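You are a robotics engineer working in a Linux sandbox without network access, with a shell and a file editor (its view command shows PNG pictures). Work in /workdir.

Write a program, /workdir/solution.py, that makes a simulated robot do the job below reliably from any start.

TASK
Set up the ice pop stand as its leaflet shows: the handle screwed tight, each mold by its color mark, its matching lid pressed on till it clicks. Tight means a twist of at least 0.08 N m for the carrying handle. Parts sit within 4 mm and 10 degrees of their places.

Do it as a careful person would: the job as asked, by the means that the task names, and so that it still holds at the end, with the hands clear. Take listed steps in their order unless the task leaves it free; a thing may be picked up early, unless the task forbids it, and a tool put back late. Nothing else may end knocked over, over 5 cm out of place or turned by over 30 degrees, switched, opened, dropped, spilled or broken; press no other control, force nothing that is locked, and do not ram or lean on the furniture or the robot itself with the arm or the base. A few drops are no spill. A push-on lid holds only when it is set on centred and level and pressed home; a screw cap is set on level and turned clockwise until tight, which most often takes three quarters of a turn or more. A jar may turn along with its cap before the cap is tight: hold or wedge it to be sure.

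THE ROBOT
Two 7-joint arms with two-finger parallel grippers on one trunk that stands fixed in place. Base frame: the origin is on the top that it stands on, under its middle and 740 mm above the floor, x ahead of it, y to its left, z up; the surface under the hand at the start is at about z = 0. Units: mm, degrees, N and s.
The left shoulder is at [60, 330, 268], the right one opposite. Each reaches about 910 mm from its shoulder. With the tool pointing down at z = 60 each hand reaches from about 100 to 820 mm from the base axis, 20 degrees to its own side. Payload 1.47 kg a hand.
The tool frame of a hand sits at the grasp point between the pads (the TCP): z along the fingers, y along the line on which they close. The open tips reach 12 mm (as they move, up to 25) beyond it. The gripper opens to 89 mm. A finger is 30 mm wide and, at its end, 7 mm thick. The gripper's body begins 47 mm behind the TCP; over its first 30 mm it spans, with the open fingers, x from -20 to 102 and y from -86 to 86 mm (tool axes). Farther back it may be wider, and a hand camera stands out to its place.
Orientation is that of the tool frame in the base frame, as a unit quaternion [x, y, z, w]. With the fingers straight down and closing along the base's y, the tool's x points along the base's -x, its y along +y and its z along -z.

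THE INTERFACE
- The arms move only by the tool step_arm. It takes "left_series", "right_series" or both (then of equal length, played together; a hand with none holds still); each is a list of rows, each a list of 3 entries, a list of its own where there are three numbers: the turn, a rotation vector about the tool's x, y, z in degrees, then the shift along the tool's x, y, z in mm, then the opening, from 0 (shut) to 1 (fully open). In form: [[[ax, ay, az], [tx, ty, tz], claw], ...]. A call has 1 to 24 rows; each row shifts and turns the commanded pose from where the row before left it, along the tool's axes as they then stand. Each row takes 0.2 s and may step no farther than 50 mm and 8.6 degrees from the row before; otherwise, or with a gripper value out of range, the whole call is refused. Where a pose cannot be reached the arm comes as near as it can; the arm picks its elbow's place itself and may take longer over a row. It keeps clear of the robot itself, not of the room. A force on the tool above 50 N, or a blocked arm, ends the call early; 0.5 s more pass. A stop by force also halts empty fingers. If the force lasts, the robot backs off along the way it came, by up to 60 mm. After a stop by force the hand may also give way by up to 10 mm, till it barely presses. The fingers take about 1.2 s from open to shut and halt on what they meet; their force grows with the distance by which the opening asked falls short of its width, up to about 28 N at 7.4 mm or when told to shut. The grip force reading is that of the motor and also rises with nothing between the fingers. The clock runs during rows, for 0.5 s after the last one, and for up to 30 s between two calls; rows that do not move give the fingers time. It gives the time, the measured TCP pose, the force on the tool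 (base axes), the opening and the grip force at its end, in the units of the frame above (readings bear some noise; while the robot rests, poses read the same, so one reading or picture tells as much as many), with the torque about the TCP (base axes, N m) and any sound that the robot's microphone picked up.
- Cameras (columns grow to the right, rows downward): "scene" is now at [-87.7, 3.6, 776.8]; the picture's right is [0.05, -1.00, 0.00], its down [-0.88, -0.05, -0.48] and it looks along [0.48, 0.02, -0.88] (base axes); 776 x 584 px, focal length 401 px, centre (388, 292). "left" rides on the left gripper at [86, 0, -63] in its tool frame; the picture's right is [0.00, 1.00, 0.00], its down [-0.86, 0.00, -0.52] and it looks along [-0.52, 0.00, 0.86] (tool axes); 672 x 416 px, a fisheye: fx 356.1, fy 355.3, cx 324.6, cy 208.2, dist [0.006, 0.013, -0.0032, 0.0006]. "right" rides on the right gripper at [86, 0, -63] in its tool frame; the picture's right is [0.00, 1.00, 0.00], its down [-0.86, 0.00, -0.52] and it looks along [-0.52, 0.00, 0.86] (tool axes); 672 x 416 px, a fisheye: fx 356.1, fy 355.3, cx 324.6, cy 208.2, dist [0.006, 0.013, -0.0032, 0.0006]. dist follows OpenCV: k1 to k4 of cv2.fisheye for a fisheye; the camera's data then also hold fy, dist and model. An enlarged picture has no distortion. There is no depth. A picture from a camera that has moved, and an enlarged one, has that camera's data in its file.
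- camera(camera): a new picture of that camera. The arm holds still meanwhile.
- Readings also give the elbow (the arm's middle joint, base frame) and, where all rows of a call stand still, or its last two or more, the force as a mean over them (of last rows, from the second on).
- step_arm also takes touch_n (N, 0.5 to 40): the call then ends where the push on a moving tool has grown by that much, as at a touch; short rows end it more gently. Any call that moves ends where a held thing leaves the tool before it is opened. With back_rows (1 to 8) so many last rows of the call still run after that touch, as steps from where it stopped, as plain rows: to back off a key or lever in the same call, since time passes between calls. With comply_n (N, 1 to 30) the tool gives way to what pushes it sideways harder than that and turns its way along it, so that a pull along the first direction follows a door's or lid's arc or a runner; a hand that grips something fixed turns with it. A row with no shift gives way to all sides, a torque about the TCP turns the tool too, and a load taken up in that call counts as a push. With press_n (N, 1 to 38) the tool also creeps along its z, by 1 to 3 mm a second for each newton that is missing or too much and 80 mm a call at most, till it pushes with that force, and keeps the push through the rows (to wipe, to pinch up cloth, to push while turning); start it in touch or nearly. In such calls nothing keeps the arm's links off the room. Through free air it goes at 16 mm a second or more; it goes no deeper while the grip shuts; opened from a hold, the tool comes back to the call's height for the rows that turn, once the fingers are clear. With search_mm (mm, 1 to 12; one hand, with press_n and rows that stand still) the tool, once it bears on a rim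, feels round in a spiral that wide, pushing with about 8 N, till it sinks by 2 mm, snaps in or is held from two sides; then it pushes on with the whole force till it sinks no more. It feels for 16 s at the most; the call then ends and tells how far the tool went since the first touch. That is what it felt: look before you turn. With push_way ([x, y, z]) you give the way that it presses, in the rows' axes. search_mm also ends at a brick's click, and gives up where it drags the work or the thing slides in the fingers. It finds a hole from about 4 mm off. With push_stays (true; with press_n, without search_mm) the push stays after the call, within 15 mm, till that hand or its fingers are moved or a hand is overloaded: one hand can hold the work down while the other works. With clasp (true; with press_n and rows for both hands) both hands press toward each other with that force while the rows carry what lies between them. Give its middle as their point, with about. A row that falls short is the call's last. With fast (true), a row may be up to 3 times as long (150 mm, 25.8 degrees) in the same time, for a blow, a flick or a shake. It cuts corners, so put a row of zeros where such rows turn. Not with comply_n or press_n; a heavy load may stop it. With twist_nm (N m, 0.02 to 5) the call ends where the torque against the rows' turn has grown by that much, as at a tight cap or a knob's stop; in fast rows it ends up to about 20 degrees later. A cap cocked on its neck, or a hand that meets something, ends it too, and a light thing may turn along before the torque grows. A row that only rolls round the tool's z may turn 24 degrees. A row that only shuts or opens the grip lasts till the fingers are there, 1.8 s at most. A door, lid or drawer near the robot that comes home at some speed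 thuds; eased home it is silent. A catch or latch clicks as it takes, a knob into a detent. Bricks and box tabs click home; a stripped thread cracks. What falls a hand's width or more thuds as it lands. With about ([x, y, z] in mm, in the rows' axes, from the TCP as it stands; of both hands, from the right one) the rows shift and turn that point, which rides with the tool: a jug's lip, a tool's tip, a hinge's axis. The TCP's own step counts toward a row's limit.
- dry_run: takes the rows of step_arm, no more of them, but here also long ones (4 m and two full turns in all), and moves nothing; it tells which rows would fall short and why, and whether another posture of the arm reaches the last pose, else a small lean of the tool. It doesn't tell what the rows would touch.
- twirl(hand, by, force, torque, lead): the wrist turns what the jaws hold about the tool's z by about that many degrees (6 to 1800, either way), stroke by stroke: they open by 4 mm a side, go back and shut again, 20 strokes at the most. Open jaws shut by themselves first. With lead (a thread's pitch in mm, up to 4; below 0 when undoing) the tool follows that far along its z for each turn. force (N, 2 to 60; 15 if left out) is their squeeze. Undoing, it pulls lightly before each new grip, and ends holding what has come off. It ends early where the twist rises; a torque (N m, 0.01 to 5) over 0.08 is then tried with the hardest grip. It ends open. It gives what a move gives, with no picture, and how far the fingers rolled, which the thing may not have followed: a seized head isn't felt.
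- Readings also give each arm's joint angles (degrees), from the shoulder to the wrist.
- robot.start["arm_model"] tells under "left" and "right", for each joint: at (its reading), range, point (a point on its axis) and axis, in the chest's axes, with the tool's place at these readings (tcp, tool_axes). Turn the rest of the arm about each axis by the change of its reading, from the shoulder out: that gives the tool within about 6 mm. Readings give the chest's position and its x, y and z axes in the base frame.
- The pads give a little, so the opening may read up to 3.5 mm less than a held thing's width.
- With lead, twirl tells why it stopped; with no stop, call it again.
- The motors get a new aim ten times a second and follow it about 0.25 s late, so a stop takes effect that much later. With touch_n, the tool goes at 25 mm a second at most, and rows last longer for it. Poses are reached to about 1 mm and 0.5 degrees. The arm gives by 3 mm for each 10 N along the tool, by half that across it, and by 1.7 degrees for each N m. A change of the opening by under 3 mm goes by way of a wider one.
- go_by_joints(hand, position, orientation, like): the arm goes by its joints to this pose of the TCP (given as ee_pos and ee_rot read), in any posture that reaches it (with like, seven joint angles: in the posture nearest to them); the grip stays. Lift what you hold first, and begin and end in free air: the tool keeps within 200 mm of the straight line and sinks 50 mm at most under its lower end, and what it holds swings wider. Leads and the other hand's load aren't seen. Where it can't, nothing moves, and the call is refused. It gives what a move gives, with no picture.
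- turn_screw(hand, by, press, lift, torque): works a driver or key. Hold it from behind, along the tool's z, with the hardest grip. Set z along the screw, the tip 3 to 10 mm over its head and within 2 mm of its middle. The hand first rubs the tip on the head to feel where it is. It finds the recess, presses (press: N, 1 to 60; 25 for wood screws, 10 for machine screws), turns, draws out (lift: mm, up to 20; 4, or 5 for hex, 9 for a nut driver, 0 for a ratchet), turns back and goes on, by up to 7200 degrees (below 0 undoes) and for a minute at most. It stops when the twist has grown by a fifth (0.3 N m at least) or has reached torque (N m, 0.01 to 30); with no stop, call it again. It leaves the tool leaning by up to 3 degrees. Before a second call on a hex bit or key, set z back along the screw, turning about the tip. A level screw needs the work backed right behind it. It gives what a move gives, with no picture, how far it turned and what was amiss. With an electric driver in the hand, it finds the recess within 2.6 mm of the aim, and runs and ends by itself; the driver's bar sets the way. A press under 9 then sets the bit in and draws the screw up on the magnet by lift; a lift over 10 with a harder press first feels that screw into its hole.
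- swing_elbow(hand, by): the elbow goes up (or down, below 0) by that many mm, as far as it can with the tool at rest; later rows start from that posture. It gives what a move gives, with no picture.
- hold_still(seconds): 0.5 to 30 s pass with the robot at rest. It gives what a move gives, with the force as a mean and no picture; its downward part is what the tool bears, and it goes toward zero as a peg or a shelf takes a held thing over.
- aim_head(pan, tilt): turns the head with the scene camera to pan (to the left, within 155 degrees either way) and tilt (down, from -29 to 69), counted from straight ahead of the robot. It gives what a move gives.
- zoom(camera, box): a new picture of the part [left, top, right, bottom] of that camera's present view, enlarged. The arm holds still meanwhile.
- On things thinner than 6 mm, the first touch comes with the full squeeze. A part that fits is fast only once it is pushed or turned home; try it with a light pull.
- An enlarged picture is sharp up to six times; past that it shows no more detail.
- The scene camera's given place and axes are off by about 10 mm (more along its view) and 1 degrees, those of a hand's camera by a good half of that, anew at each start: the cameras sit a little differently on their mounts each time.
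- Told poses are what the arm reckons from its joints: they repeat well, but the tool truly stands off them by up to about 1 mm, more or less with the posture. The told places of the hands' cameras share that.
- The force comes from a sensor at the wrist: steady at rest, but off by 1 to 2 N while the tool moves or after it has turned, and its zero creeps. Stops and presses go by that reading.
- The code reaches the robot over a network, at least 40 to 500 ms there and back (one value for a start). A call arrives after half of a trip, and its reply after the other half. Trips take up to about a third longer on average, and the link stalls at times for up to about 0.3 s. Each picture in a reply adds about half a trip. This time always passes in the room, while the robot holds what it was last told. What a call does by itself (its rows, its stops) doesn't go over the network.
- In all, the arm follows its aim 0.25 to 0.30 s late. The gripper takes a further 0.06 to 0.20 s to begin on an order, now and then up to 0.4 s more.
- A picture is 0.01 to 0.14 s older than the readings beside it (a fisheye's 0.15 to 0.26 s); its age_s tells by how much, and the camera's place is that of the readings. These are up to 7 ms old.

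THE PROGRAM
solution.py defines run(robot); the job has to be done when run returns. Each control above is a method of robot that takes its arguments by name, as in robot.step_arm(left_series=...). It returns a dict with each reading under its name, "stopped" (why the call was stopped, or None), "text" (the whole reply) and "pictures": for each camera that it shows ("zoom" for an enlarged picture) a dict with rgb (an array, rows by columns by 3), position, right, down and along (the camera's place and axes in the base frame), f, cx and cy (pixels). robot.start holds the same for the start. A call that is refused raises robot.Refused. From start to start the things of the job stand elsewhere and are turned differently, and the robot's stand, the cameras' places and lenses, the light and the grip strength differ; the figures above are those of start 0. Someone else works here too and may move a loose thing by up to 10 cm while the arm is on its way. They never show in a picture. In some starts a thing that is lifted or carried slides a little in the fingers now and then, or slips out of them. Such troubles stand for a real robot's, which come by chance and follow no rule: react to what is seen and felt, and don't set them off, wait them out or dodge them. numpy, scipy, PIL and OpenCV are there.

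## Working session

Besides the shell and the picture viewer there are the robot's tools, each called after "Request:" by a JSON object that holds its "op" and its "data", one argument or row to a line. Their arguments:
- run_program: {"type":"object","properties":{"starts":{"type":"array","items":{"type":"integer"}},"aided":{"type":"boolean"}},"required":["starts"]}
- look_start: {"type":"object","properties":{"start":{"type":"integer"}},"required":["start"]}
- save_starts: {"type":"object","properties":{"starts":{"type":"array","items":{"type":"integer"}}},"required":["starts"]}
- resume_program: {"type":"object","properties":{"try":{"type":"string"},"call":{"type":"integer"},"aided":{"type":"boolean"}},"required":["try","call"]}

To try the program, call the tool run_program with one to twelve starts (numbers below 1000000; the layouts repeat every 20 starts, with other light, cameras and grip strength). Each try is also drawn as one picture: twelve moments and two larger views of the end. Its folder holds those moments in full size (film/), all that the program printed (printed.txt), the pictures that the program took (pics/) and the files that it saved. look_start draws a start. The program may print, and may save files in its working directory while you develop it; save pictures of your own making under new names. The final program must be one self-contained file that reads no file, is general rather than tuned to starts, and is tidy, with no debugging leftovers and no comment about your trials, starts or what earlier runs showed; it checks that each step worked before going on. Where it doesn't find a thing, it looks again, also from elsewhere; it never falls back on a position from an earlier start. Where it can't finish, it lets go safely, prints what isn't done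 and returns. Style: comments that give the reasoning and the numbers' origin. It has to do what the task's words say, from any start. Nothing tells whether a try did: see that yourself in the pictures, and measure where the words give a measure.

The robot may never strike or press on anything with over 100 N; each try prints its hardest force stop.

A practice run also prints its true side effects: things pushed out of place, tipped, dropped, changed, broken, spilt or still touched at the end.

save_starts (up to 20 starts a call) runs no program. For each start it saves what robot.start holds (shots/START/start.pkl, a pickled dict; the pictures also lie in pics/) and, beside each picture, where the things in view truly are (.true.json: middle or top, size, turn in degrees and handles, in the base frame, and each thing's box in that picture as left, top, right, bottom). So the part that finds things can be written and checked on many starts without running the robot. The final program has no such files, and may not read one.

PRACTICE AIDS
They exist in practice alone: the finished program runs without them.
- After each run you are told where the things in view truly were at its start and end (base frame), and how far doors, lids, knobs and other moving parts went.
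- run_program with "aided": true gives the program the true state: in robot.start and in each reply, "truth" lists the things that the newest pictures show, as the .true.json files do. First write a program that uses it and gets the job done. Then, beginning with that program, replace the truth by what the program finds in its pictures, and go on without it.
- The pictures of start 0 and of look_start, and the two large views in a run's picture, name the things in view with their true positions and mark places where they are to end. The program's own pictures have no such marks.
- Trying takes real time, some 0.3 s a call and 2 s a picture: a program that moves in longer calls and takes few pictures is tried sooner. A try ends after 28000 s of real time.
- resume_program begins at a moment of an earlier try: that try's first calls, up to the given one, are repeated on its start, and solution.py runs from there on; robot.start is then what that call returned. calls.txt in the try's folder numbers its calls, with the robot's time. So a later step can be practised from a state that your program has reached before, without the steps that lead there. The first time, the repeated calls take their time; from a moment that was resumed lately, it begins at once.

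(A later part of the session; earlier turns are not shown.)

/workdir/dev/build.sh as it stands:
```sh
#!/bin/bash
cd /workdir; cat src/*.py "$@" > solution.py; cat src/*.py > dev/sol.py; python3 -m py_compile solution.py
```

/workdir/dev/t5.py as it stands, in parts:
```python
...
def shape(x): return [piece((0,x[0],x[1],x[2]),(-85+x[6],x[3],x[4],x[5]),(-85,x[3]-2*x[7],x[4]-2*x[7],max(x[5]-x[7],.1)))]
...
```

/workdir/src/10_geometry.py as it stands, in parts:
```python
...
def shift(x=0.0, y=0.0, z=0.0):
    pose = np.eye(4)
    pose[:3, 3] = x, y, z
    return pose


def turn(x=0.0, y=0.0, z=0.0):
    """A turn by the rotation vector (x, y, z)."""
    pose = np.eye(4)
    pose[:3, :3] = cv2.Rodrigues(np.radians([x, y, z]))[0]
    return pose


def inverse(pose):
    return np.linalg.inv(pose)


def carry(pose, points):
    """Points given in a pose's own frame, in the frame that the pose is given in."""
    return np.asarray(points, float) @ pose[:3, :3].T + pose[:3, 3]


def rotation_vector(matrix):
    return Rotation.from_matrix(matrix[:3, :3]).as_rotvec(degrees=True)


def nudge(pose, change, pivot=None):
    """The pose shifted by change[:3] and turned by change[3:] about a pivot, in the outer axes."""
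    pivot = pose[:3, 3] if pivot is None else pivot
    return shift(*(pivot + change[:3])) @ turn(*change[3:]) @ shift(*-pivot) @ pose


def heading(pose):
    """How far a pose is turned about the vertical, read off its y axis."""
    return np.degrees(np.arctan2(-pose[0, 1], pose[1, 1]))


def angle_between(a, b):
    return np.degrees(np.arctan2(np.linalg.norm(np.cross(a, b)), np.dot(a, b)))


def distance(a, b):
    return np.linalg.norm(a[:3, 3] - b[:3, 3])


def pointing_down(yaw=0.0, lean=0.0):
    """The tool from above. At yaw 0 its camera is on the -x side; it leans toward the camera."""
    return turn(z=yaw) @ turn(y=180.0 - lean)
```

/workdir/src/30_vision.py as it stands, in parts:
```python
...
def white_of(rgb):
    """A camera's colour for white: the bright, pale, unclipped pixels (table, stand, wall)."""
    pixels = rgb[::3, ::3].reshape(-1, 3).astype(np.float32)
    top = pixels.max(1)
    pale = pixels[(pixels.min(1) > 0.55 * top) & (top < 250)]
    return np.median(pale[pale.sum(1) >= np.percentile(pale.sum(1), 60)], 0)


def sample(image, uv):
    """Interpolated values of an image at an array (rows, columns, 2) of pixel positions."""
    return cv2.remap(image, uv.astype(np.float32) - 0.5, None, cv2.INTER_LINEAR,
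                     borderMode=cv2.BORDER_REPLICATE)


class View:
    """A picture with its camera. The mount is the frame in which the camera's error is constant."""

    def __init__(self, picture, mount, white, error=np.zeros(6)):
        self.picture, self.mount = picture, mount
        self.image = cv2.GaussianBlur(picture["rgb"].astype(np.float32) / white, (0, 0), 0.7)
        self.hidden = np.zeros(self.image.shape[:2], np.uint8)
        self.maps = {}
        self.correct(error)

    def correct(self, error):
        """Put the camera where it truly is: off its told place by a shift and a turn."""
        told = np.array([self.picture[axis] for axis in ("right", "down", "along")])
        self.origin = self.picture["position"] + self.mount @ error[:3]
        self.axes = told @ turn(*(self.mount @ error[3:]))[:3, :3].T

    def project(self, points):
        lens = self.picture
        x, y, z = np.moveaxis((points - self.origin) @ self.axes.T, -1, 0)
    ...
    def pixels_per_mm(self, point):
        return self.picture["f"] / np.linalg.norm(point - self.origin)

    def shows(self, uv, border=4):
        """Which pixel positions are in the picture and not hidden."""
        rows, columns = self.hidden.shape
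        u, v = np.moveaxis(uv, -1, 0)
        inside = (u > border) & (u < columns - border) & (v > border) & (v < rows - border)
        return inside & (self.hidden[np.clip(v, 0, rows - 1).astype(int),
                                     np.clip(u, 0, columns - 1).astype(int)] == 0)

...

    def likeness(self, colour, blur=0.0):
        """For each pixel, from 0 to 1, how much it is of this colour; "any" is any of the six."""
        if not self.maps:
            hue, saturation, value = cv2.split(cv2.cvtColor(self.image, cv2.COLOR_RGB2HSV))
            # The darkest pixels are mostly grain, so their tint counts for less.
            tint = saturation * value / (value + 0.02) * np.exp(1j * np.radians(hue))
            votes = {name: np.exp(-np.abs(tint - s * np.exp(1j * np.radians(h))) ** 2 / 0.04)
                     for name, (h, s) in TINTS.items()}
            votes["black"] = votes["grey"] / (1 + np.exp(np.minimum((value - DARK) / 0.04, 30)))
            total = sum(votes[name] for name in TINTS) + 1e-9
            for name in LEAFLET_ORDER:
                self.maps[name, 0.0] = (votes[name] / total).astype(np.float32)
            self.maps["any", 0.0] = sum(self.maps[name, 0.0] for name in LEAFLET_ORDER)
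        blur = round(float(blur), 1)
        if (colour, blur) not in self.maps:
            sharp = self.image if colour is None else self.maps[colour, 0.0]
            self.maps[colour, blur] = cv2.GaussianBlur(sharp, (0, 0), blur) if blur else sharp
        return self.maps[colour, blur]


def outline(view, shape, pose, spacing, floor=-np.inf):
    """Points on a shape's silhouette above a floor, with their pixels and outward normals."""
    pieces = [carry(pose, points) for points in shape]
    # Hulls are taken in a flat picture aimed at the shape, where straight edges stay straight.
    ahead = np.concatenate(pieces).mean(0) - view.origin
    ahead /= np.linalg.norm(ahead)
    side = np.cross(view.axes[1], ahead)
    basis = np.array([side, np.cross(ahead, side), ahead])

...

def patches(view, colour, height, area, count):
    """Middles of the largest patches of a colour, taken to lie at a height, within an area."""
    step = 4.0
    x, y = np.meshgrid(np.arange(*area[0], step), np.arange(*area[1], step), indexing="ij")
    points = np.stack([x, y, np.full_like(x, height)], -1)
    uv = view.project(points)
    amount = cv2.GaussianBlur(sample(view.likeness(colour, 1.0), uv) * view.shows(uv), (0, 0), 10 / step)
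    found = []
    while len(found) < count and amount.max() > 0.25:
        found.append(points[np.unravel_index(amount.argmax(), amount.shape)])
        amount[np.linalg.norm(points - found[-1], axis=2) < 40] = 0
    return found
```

```bash
cd /workdir && cat >> src/10_geometry.py <<'EOF'
def glide(start, goal, shares, extra_roll=0.0):
    """Poses at these shares of the way: z swings the short way while the tool rolls about it."""
    swing = np.cross(start[:3, 2], goal[:3, 2])
    swing *= angle_between(start[:3, 2], goal[:3, 2]) / (np.linalg.norm(swing) + 1e-12)
    roll = heading(inverse(turn(*swing) @ start) @ goal) + extra_roll
    poses = np.array([turn(*(s * swing)) @ start @ turn(z=s * roll) for s in shares])
    poses[:, :3, 3] = start[:3, 3] + np.outer(shares, goal[:3, 3] - start[:3, 3])
    return poses


def stepped(start, corners, stride, twist=8.0):
    """Poses from the start through the corners, at most stride mm and twist degrees apart."""
    poses = []
    for corner in corners:
        size = max(distance(start, corner) / stride, misturn(start, corner) / twist)
        count = max(1, int(np.ceil(size)))
        poses.extend(glide(start, corner, np.arange(1, count + 1) / count))
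        start = corner
    return poses


def grid(step, x=0.0, y=0.0, z=0.0):
    """All shifts, in steps, of up to x, y and z either way."""
    return np.array(list(itertools.product(*[np.arange(-(r // step), r // step + 1) * step for r in (x, y, z)])))


# A box is the matrix that takes the cube from -1 to 1 onto it, so pose @ box moves it.

def box(x, y, z):
    """The box between these limits."""
    limits = np.array([x, y, z], float)
    return shift(*limits.mean(1)) @ np.diag([*np.ptp(limits, axis=1) / 2, 1.0])


def beam(a, b, half_width):
    """A square beam from point a to point b that reaches on past both by most of its half width."""
    length = np.linalg.norm(b - a)
    lean = np.cross((0, 0, 1), b - a)
    lean *= angle_between((0, 0, 1), b - a) / (np.linalg.norm(lean) + 1e-12)
    across = -half_width, half_width
    return shift(*a) @ turn(*lean) @ box(across, across, (-0.8 * half_width, length + 0.8 * half_width))


def gap(some, others, enough=40.0):
    """The least room between two sets of boxes, by separating axes; below 0 where they overlap."""
    some, others = np.reshape(some, (-1, 4, 4)), np.reshape(others, (-1, 4, 4))
    apart = others[None, :, :3, 3] - some[:, None, :3, 3]
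    extent = np.abs(some[:, None, :3, :3]).sum(3) + np.abs(others[None, :, :3, :3]).sum(3)
    i, j = np.nonzero((np.abs(apart) - extent).max(2) < enough)
    if not len(i):
        return enough
    a, b = some[i, :3, :3].transpose(0, 2, 1), others[j, :3, :3].transpose(0, 2, 1)
    axes = np.concatenate([a, b, np.cross(a[:, :, None], b[:, None]).reshape(-1, 9, 3)], 1)
    length = np.linalg.norm(axes, axis=2)
    room = (np.abs(np.einsum("pak,pk->pa", axes, apart[i, j]))
            - np.abs(axes @ np.concatenate([a, b], 1).transpose(0, 2, 1)).sum(2))
    return min(enough, np.where(length > 1e-3, room / (length + 1e-9), -np.inf).max(1).min())


def blocked(eye, points, boxes):
    """Which points a box hides from the eye. A box that a point merely rests on does not count."""
    if not len(boxes) or not len(points):
        return np.zeros(len(points), bool)
    into = inverse(np.asarray(boxes))
    origin = (into[:, :3, :3] @ eye + into[:, :3, 3])[:, None]
    way = (points - eye) @ into[:, :3, :3].transpose(0, 2, 1) + 1e-12
    low, high = (-1 - origin) / way, (1 - origin) / way
    enter, leave = np.minimum(low, high).max(2), np.maximum(low, high).min(2)
    end = 1 - 4.0 / np.linalg.norm(points - eye, axis=1)
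    return ((enter < leave) & (enter > 0) & (enter < end)).any(0)


EOF
python3 - <<'EOF'
p='/workdir/src/10_geometry.py'; s=open(p).read()
s=s.replace('''def pointing_down(''','''def misturn(a, b):
    return np.degrees(np.arccos(np.clip((np.sum(a[:3, :3] * b[:3, :3]) - 1) / 2, -1, 1)))


def pointing_down(''')
s=s.replace("np.array([x, y, z], float)\n    return shift(*limits","np.array([x, y, z], float)\n    return shift(*limits")
open(p,'w').write(s)
EOF
cat > src/20_shapes.py <<'EOF'
# ---------------------------------------------------------------------------
# The parts, measured in close-up pictures. Each has z up as it is fitted, y along its width
# and x across it.
# ---------------------------------------------------------------------------

LEAFLET_ORDER = ("yellow", "blue", "pink", "purple", "black", "green")

STAND_TOP = 37.0        # the stand's frame is in the middle of its top face
SLOT_DEPTH = 29.5
STUD_HEIGHT = 12.0
SEATS = [(row, column) for row in (1, -1) for column in (-1, 0, 1)]
SEAT_PITCH = 66.0
SLOT_ROW = 32.0
MARK_ROW = 50.5
MOLD_LENGTH = 85.0      # a mold's frame is in the middle of its rim
STICK_LENGTH = 62.0     # a lid's frame is under its plate
PLUG_LENGTH = 6.0
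TAB_TOP = 44.0
HANDLE_LENGTH = 143.0   # the handle's frame is in the mouth of its socket
BOARD_TOP = 10.0
RACK_TOP = 80.0
RACK_PLACES = [(row * 34.0, column * 76.0) for row in (1, -1) for column in (-1, 0, 1)]


def piece(power, *levels):
    """Points of a convex piece through superellipses, each (z, size in x, size in y).

    The power is 2 for a round piece; the higher it is, the sharper are the corners.
    """
    angles = np.radians(np.arange(0, 360, 11.25))
    ring = np.stack([np.cos(angles), np.sin(angles)], 1).round(9)
    ring = np.sign(ring) * np.abs(ring) ** (2 / power)
    return np.concatenate([np.c_[ring * (x / 2, y / 2), np.full(len(ring), z)] for z, x, y in levels])


# What the cameras look for: lists of convex pieces. Of the stand, these are its colour marks.
SHAPES = {
    "stand": [piece(200, (0, 9, 34)) + (row * MARK_ROW, column * SEAT_PITCH, 0) for row, column in SEATS],
    "mold": [piece(5, (0, 24, 46), (-83, 20, 38), (-MOLD_LENGTH, 16.5, 34.5))],
    "lid": [piece(30, (0, 28, 50), (1.3, 30, 52), (2.7, 30, 52), (4, 28, 50)),
            piece(8, (4, 10, 22), (42, 10, 22), (43.4, 8.8, 20.8), (TAB_TOP, 6, 18)),
            piece(200, (0, 17.5, 35), (-4, 17.5, 35), (-PLUG_LENGTH, 13.5, 31)),
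            piece(200, (-PLUG_LENGTH, 3, 11), (-59, 3, 11), (-STICK_LENGTH, 1.5, 6))],
    "handle": [piece(2, (0, 16, 16), (13, 16, 16), (14, 14, 14)),
               piece(2, (14, 12, 12), (117, 12, 12)),
               piece(2, (117, 24, 24), (121, 32, 32), (138, 32, 32), (HANDLE_LENGTH, 24, 24))],
}

# What the hands keep clear of: boxes. Four of them make an octagon round the handle's knob.
SOLIDS = {
    "stand": np.array([box((-60, 60), (-105, 105), (-STAND_TOP, 0))]),
    "mold": np.array([box((-12, 12), (-23, 23), (-42, 0)), box((-11, 11), (-21, 21), (-MOLD_LENGTH, -42))]),
    "lid": np.array([box((-15, 15), (-26, 26), (0, 4)), box((-5, 5), (-11, 11), (4, TAB_TOP)),
                     box((-9, 9), (-18, 18), (-PLUG_LENGTH, 0)), box((-2, 2), (-6, 6), (-STICK_LENGTH, 0))]),
    "handle": np.array([box((-7, 7), (-7, 7), (0, 117))]
                       + [turn(z=a) @ box((-16, 16), (-6.7, 6.7), (117, HANDLE_LENGTH)) for a in range(0, 180, 45)]),
}
MIDDLES = {"stand": 0.0, "mold": -MOLD_LENGTH / 2, "lid": 4.0, "handle": 85.0}   # along z, as seen

TABLE = box((-200, 900), (-900, 900), (-40, 0))
PILLAR = box((-50, 50), (-50, 50), (0, 800))    # carries the robot's head
# In the frame of the rack's six places. The leaflet leans back from right behind the rack.
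RACK = box((-65, 75), (-115, 115), (-RACK_TOP, 0))
LEAFLET = shift(75, 0, -RACK_TOP) @ turn(y=26) @ box((0, 100), (-280, 280), (0, 310))


class Part:
    """A part: where it is, and whether it is fitted."""

    def __init__(self, kind, colour):
        self.kind, self.colour = kind, colour
        self.name = f"{colour} {kind}" if colour in LEAFLET_ORDER else kind
        self.shape, self.solid = SHAPES[kind], SOLIDS[kind]
        self.pose = None        # None while it is lost
        self.fitted = False

    def middle(self, pose=None):
        return carry(self.pose if pose is None else pose, (0, 0, MIDDLES[self.kind]))


EOF
python3 - <<'EOF'
p='/workdir/src/30_vision.py'; s=open(p).read()
head=s[:s.index('class View:')]
like=s[s.index('    def likeness('):s.index('def outline(')]
proj=s[s.index('    def correct('):s.index('    def shows(')]
new=head+'''class View:
    """A picture with its camera. The mount is the frame in which the camera's error is constant."""

    def __init__(self, picture, mount, white, error, hands=()):
        self.picture, self.mount = picture, mount
        self.image = cv2.GaussianBlur(picture["rgb"].astype(np.float32) / white, (0, 0), 0.7)
        self.hands = list(hands)    # boxes round the robot's hands as they stood
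        self.maps = {}
        self.correct(error)

'''+proj+'''    def shows(self, uv, border=4):
        """Which pixel positions are in the picture."""
        return ((uv > border) & (uv < np.array(self.image.shape[1::-1]) - border)).all(-1)

'''+like+'''class Finder:
    """Looks for one shape in some views; boxes in the way hide parts of its outline."""

    def __init__(self, views, shape, colour, in_the_way=()):
        self.views, self.shape, self.colour = views, shape, colour
        self.in_the_way = list(in_the_way)

    def outline(self, view, pose, spacing):
        """Points on the silhouette that nothing hides, their pixels and outward normals, and how
        many points the whole silhouette has."""
        pieces = [carry(pose, points) for points in self.shape]
        # Hulls are taken in a flat picture aimed at the shape, where straight edges stay straight.
        ahead = np.concatenate(pieces).mean(0) - view.origin
        ahead /= np.linalg.norm(ahead)
        side = np.cross(view.axes[1], ahead)
        basis = np.array([side, np.cross(ahead, side), ahead])

        def flatten(points):
            x = (points - view.origin) @ basis.T
            return view.picture["f"] * x[:, :2] / np.maximum(x[:, 2:], 1.0)

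        hulls = []
        for points in pieces:
            ring = cv2.convexHull(flatten(points).astype(np.float32), returnPoints=False).ravel()
            hulls.append(points[np.append(ring, ring[0])])
        rims = [flatten(hull) for hull in hulls]
        points, ways, owners = [], [], []
        for own, (hull, rim) in enumerate(zip(hulls, rims)):
            run = np.append(0, np.cumsum(np.hypot(*np.diff(rim, axis=0).T)))
            at = np.arange(min(spacing, run[-1]) / 2, run[-1], spacing)
            points.append(np.stack([np.interp(at, run, hull[:, i]) for i in range(3)], 1))
            ways.append(np.diff(hull, axis=0)[np.searchsorted(run, at, "right") - 1])
            owners.append(np.full(len(at), own))
        points, ways, owners = map(np.concatenate, (points, ways, owners))
        flat, outer = flatten(points), np.ones(len(points), bool)
        for own, rim in enumerate(rims):
            edge, off = np.diff(rim, axis=0), flat[:, None] - rim[:-1]
            depth = (edge[:, 0] * off[..., 1] - edge[:, 1] * off[..., 0]) / (np.hypot(*edge.T) + 1e-9)
            outer &= (owners == own) | (depth.min(1) < -1.5)
        seen = outer & ~blocked(view.origin, points, self.in_the_way + view.hands)
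        points, ways = points[seen], ways[seen]
        uv = view.project(points)
        along = view.project(points + 0.1 * ways / np.linalg.norm(ways, axis=1)[:, None]) - uv
        normals = along[:, ::-1] * (1, -1) / (np.hypot(*along.T)[:, None] + 1e-12)
        return points, uv, normals, outer.sum()

    def contrast(self, view, pose, offsets, step):
        """How well the outline parts the shape from its ground, for each of many small shifts:
        the sums over its points, and how many count."""
        scale = view.pixels_per_mm(pose[:3, 3])
        points, uv, normals, whole = self.outline(view, pose, 4.0 * scale)
        if not len(points):
            return np.zeros((2, len(offsets)))
        uv = uv + (offsets @ view.slopes(points).reshape(-1, 3).T).reshape(len(offsets), -1, 2)
        reach = max(1.5, 0.6 * step * scale)
        image = view.likeness(self.colour, 0.5 * round(reach))
        across = sample(image, uv - reach * normals) - sample(image, uv + reach * normals)
        if self.colour is None:
            # White and steel have no colour of their own: any clean edge along the outline
            # counts, however faint, but print and wood grain, which also change along it, do not.
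            way = 1.5 * reach * normals[:, ::-1] * (1, -1)
            along = np.linalg.norm(sample(image, uv - way) - sample(image, uv + way), axis=2)
            across = np.linalg.norm(across, axis=2)
            across = (across - along) / (across + along + 0.04)
        seen = view.shows(uv)
        # A mostly hidden outline must not win on the strength of a few points.
        return np.array([(across * seen).sum(1), np.maximum(seen.sum(1), 0.5 * whole)])

    def search(self, seeds, offsets, step):
        """The best shift of each seed pose, as (score, pose), the best first."""
        found = []
        for seed in seeds:
            total, count = sum(self.contrast(view, seed, offsets, step) for view in self.views)
            score = total / np.maximum(count, 1)
            found.append((float(score.max()), shift(*offsets[score.argmax()]) @ seed))
        return sorted(found, key=lambda item: -item[0])

    def edges(self, view, pose, reach):
        """The picture's edges within reach (pixels) of the outline: the outline's points and
        normals, the pixels matched, and how clear each match is (0 to 1)."""
        points, uv, normals, _ = self.outline(view, pose, 3.0)
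        seen = view.shows(uv)
        points, uv, normals = points[seen], uv[seen], normals[seen]
        if not len(points):
            return points, normals, uv, np.zeros(0)
        reach = int(np.ceil(reach))
        offsets = np.arange(-reach - 3, reach + 4)
        lines = uv[:, None] + offsets[:, None] * normals[:, None]
        way = 1.5 * normals[:, None, ::-1] * (1, -1)
        profile = np.mean([sample(view.image, lines + side * way) for side in (-1, 0, 1)], 0)
        rise = np.linalg.norm(profile[:, 2:] - profile[:, :-2], axis=2)
        before, here, after = rise[:, 1:-3], rise[:, 2:-2], rise[:, 3:-1]
        clear = here / (here + 0.04) * (here >= before) * (here > after)
        if self.colour is not None:
            like = sample(view.likeness(self.colour), lines)
            inside = np.maximum(like[:, :-6], like[:, 1:-5])
            outside = np.minimum(like[:, 6:], like[:, 5:-1])
            clear *= np.clip(1.5 * (inside - outside), 0, 1)
        best = (clear * np.exp(-0.5 * (offsets[3:-3] / (reach + 1.0)) ** 2)).argmax(1)
        at = np.arange(len(points)), best
        bend = np.minimum(before[at] - 2 * here[at] + after[at], -1e-6)
        offset = best - reach + np.clip(0.5 * (before[at] - after[at]) / bend, -0.5, 0.5)
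        return points, normals, uv + offset[:, None] * normals, clear[at]

    def fit(self, guess, spread, frame=None, reach=4.0):
        """Fit a pose to the edges: (support, pose).

        spread tells how far the guess may be off, in mm along and degrees about the axes of a
        frame (by default the base's axes at the guess); reach, how far off (mm) edges are looked
        for at first. The support is the share of the outline in view that ends up on an edge.
        """
        frame = shift(*guess[:3, 3]) if frame is None else frame
        pivot, axes = frame[:3, 3], np.kron(np.eye(2), frame[:3, :3])
        stiffness = axes @ np.diag(1.0 / np.square(spread)) @ axes.T
        change, pose, support = np.zeros(6), guess, 0.0
        for share in (1.0, 1.0, 0.7, 0.5, 0.35, 0.25, 0.0, 0.0, 0.0):
            matrix, pull, hits = stiffness.copy(), -stiffness @ change, [[]]
            for view in self.views:
                scale = view.pixels_per_mm(pivot)
                # Models and cameras are good to about 0.5 mm, and edges to a pixel or two.
                near = max(2.0, 0.6 * scale)
                pixels = max(near, share * reach * scale)
                points, normals, found, clear = self.edges(view, pose, pixels)
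                if not len(points):
                    continue
                miss = ((found - view.project(points)) * normals).sum(1)
                slope = np.einsum("pi,pij->pj", normals, view.slopes(points))
                slope = np.hstack([slope, np.radians(np.cross(points - pivot - change[:3], slope))])
                weight = clear / (1 + (miss / (0.4 * pixels)) ** 2) / near ** 2
                matrix += slope.T @ (weight[:, None] * slope)
                pull += slope.T @ (weight * miss)
                hits.append((np.abs(miss) < 0.75 * near) & (clear > 0.3))
            hits = np.concatenate(hits)
            if hits.sum() < 5:
                return 0.0, guess
            change += np.linalg.solve(matrix, pull)
            pose = nudge(guess, change, pivot)
            support = hits.sum() / max(len(hits), 40)
        return support, pose

    def best(self, seeds, offsets, step, spread, frame=None, tries=2):
        """Search, then fit the best few: (support, pose)."""
        found = self.search(seeds, offsets, step)[:tries]
        return max((self.fit(pose, spread, frame, max(3.0, step)) for _, pose in found), key=lambda item: item[0])


def calibrate(views, sightings, stand, spread):
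    """A camera's error from its views of the stand's marks: (error, stand's pose, worst slack).

    sightings holds the stand as each view alone shows it; spread, how far the stand may be off
    in x, y, z and heading. Each view gets some slack, since the arm stands up to 1 mm off.
    """
    marks, matches = Finder(views, SHAPES["stand"], "any"), []
    for view, sighting in zip(views, sightings):
        points, normals, found, clear = marks.edges(view, sighting, 2.0)
        good = clear > 0.3
        matches.append((carry(inverse(sighting), points[good]), normals[good], found[good]))

    def placed(values):
        return nudge(stand, np.array([*values[6:9], 0, 0, values[9]]))

    def misses(values):
        slack = values[10:].reshape(-1, 3)
        # What is expected beforehand: the mount within 8 mm and 0.7 degrees, the arm within 0.5 mm.
        rows = [values[:3] / 8.0, values[3:6] / 0.7, values[6:10] / spread, slack.ravel() / 0.5]
        for view, off, (points, normals, found) in zip(views, slack, matches):
            view.correct(values[:6])
            miss = ((view.project(carry(placed(values), points) + off) - found) * normals).sum(1)
            rows.append(np.arctan(miss) / 2.0)
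        return np.concatenate(rows)

    def plain_start():
        """The shift that explains the sightings, so that the edges begin near their matches."""
        mounts = np.concatenate([view.mount for view in views])
        offs = np.concatenate([stand[:3, 3] - sighting[:3, 3] for sighting in sightings])
        return mounts, offs

    values = least_squares(misses, np.zeros(10 + 3 * len(views))).x
    misses(values)
    return values[:6], placed(values), np.abs(values[10:]).max()


'''+s[s.index('def patches('):]
new=new.replace(new[new.index('    def plain_start():'):new.index('    values = least_squares')],'').replace('rows.append(np.arctan(miss) / 2.0)','rows.append(miss / 2.0)')
open(p,'w').write(new)
EOF
cat > src/40_arm.py <<'EOF'
# ---------------------------------------------------------------------------
# The robot: its arms' joints and bodies, its moves and its cameras
# ---------------------------------------------------------------------------

FULLY_OPEN = 88.7
CAMERA_IN_TOOL = np.array([86.0, 0.0, -63.0])
CAMERA_PITCH = 31.2     # between the tool's z and the camera's view


class Trouble(Exception):
    """A step did not work out."""


def fingertip(opening):
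    """How far the tips reach beyond the TCP: the fingers swing back as they open."""
    return np.interp(opening, (0, 22, 46, FULLY_OPEN), (25, 26, 24, 13))


def hand_boxes(opening):
    """The hand in the tool's frame, as measured in pictures from the other hand; pads first."""
    half, tip = opening / 2, fingertip(opening)
    finger = [box((-16, 16), (half, half + 7), (tip - 40, tip)),
              box((-8, 8), (half, half + 13), (tip - 50, tip - 9)),
              shift(0, half + 15, tip - 43) @ turn(x=-40) @ box((-7, 7), (0, 44), (-20, 0)),
              box((-7, 7), (0, min(half + 50, 86)), (-85, -47))]
    body = [box((-20, 28), (-51, 51), (-80, -47)), box((-37, 37), (-51, 51), (-150, -80)),
            box((-56, -34), (-17, 17), (-118, -81)),    # plug housing
            box((70, 108), (-16, 16), (-99, -60)),      # camera
            box((30, 95), (-16, 16), (-127, -92)),      # its bracket
            box((-42, 42), (-42, 42), (-290, -150))]    # last link of the arm
    return np.array([turn(z=side) @ part for part in finger for side in (0, 180)] + body)


def viewpoint(point, yaw, slant, away):
    """The tool pose whose camera looks at a point from so far away, slanting from the vertical."""
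    pose = pointing_down(yaw, slant - CAMERA_PITCH)
    sight = turn(y=-CAMERA_PITCH)[:3, 2]
    return shift(*point) @ pose @ shift(*-(CAMERA_IN_TOOL + away * sight))


class Camera:
    """A camera with what has been learned of it: its white and its mount's error."""

    def __init__(self, robot, name, picture, mount):
        self.robot, self.name = robot, name
        self.white, self.error = white_of(picture["rgb"]), np.zeros(6)
        self.first, self.first_mount = View(picture, mount[:3, :3], self.white, self.error), mount

    def take(self, mount, hands, points=None):
        """A view; given points, it is enlarged to the part of the picture that holds them."""
        if points is None:
            picture = self.robot.camera(camera=self.name)["pictures"][self.name]
        else:
            self.first.correct(self.error)
            uv = self.first.project(carry(self.first_mount @ inverse(mount), points))
            size = np.array(self.first.image.shape[1::-1])
            low = np.clip(uv.min(0) - 8, 0, size - 80)
            high = np.clip(uv.max(0) + 8, low + 70, size - 1)
            reply = self.robot.zoom(camera=self.name, box=[int(v) for v in (*low, *high)])
            picture = reply["pictures"]["zoom"]
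        return View(picture, mount[:3, :3], self.white, self.error, hands)


class Arm:
    """One arm: its readings, what it holds, and a model of its joints."""

    def __init__(self, start, side):
        self.side, self.sign = side, 1 if side == "left" else -1
        self.read(start)
        self.opening = self.width   # as last asked for
        self.load = None            # the part that it holds,
        self.hold = None            # and that part's pose in the tool's frame
        model = start["arm_model"][side]
        chest = shift(*start["chest position"])
        chest[:3, :3] = np.transpose(start["chest axes"])
        self.zero, self.range = np.array(model["at"]), np.array(model["range"])
        self.points = carry(chest, model["point"])
        self.axes = model["axis"] @ chest[:3, :3].T
        self.axes /= np.linalg.norm(self.axes, axis=1)[:, None]
        self.tool = chest @ shift(*model["tcp"]) @ turn(*rotation_vector(np.transpose(model["tool_axes"])))
        self.twists = np.zeros((7, 4, 4))
        self.twists[:, :3, :3] = np.cross(np.eye(3), self.axes[:, None])
        self.twists[:, :3, 3] = np.cross(self.points, self.axes)
        # At rest the hand is out at its side, clear of the other arm and of the head's view.
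        self.rest = shift(300, 420 * self.sign, 340) @ pointing_down(135 * self.sign)
        self.rest_joints = self.solve(self.rest, np.array([-15.0 * self.sign, -25, 0, 120, 0, 80, 0]))

    def read(self, reply):
        self.pose = shift(*reply[f"{self.side}_ee_pos"])
        self.pose[:3, :3] = Rotation.from_quat(reply[f"{self.side}_ee_rot"]).as_matrix()
        self.joints = np.array(reply[f"{self.side}_joint angles"])
        self.width = reply[f"{self.side}_grip_width"]
        self.force = np.array(reply[f"{self.side}_wrist_force"])

    def forward(self, joints):
        """The tool's pose, and a point on each joint's axis and that axis."""
        angles = np.radians(joints - self.zero)[:, None, None]
        turns = np.eye(4) + np.sin(angles) * self.twists + (1 - np.cos(angles)) * self.twists @ self.twists
        chain = np.array(list(itertools.accumulate(turns, np.matmul)))
        points = np.einsum("jik,jk->ji", chain[:, :3, :3], self.points) + chain[:, :3, 3]
        return chain[-1] @ self.tool, points, np.einsum("jik,jk->ji", chain[:, :3, :3], self.axes)

    def solve(self, goal, joints):
        """Joint angles for a pose by least steps from the given ones, as the robot takes them."""
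        for _ in range(40):
            tool, points, axes = self.forward(joints)
            turning = cv2.Rodrigues(goal[:3, :3] @ tool[:3, :3].T)[0].ravel()
            miss = np.append((goal[:3, 3] - tool[:3, 3]) / 300, turning)    # 300 mm weigh as a radian
            if np.abs(miss).max() < 2e-3:
                return joints
            slopes = np.vstack([np.cross(axes, tool[:3, 3] - points).T / 300, axes.T])
            step = slopes.T @ np.linalg.solve(slopes @ slopes.T + 1e-3 * np.eye(6), miss)
            joints = joints + np.degrees(step) * min(1, 0.3 / np.abs(step).max())
        return None

    def follow(self, poses, joints, spare=4.0):
        """The joint angles along a path; None if one jumps or runs to within spare of its limit."""
        track = []
        for pose in poses:
            after = self.solve(pose, joints)
            if after is None or np.abs(after - joints).max() > 25:
                return None
            room = [np.minimum(q - self.range[:, 0], self.range[:, 1] - q) for q in (joints, after)]
            if ((room[1] < spare) & (room[1] < room[0] - 0.3)).any():
                return None
            track.append(after)
            joints = after
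        return track

    def links(self, joints):
        """Boxes round the upper arm, the forearm and the wrist."""
        tool, points, _ = self.forward(joints)
        shoulder, elbow, wrist = points[[1, 3, 5]]
        return [beam(shoulder, elbow, 65), beam(elbow, wrist, 60), beam(wrist, carry(tool, (0, 0, -247)), 50)]

    def hand(self):
        """Boxes round the hand as it stands."""
        return list(self.pose @ hand_boxes(self.width))


EOF
bash dev/build.sh && cat > dev/t6.py <<'EOF'
from t1 import *
for n in (0,7):
    s=pickle.load(open(f'shots/{n}/start.pkl','rb'))
    for h in('left','right'):
        a=Arm(s,h); T,P,A=a.forward(a.joints); print(h,T[:3,3]-a.pose[:3,3],misturn(T,a.pose),a.rest_joints,P[[1,3,5]].round(0).tolist())
        t=time.time(); poses=stepped(a.pose,[a.rest],40); tr=a.follow(poses,a.joints); print(len(poses),tr[-1] if tr else None,time.time()-t)
t=time.time(); H=np.array([p@hand_boxes(46) for p in poses]); print(gap(H,[TABLE,PILLAR,shift(400,0,80)@RACK]),time.time()-t)
print(gap(shift(0,0,30)@pointing_down()@hand_boxes(46),[TABLE]))
print(viewpoint([300,0,37],0,31.2,260))
EOF
python3 dev/t6.py
```

```text
left [-0.13 -0.52 -0.1 ] 0.04760122306476529 [ -3.62 -44.49 -10.67 134.57  -7.44  89.45 -56.21] [[60.0, 330.0, 268.0], [47.0, 357.0, 564.0], [361.0, 206.0, 518.0]]
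17 [ -3.71 -44.64 -10.55 134.63  -7.39  89.52 -56.22] 0.009274005889892578
right [-0.09 -0.    0.23] 0.10368186118676072 [ 13.07 -47.87 -20.41 134.14 -14.99  91.82 -46.41] [[60.0, -330.0, 268.0], [27.0, -421.0, 550.0], [301.0, -205.0, 591.0]]
17 [  8.84 -46.93 -18.02 134.34 -13.06  91.12 -48.93] 0.005578756332397461
left [-0.57 -0.42  0.15] 0.07061561994311524 [ -3.61 -44.53 -10.65 134.6   -7.42  89.48 -56.17] [[60.0, 330.0, 268.0], [0.0, 474.0, 522.0], [269.0, 266.0, 607.0]]
17 [  9.38 -46.97 -18.33 134.29 -13.29  91.17 -48.66] 0.0053424835205078125
right [-0.13  0.21  0.18] 0.05336931742279733 [ 13.06 -47.89 -20.42 134.13 -15.02  91.84 -46.43] [[60.0, -330.0, 268.0], [63.0, -324.0, 566.0], [330.0, -100.0, 530.0]]
17 [ -7.08 -44.24  -8.5  134.66  -5.93  89.25 -58.1 ] 0.007196187973022461
40.0 0.0069577693939208984
5.999999999999559
[[ -1.     0.     0.   251.31]
 [  0.     1.     0.     0.  ]
 [ -0.     0.    -1.   196.39]
 [  0.     0.     0.     1.  ]]
```

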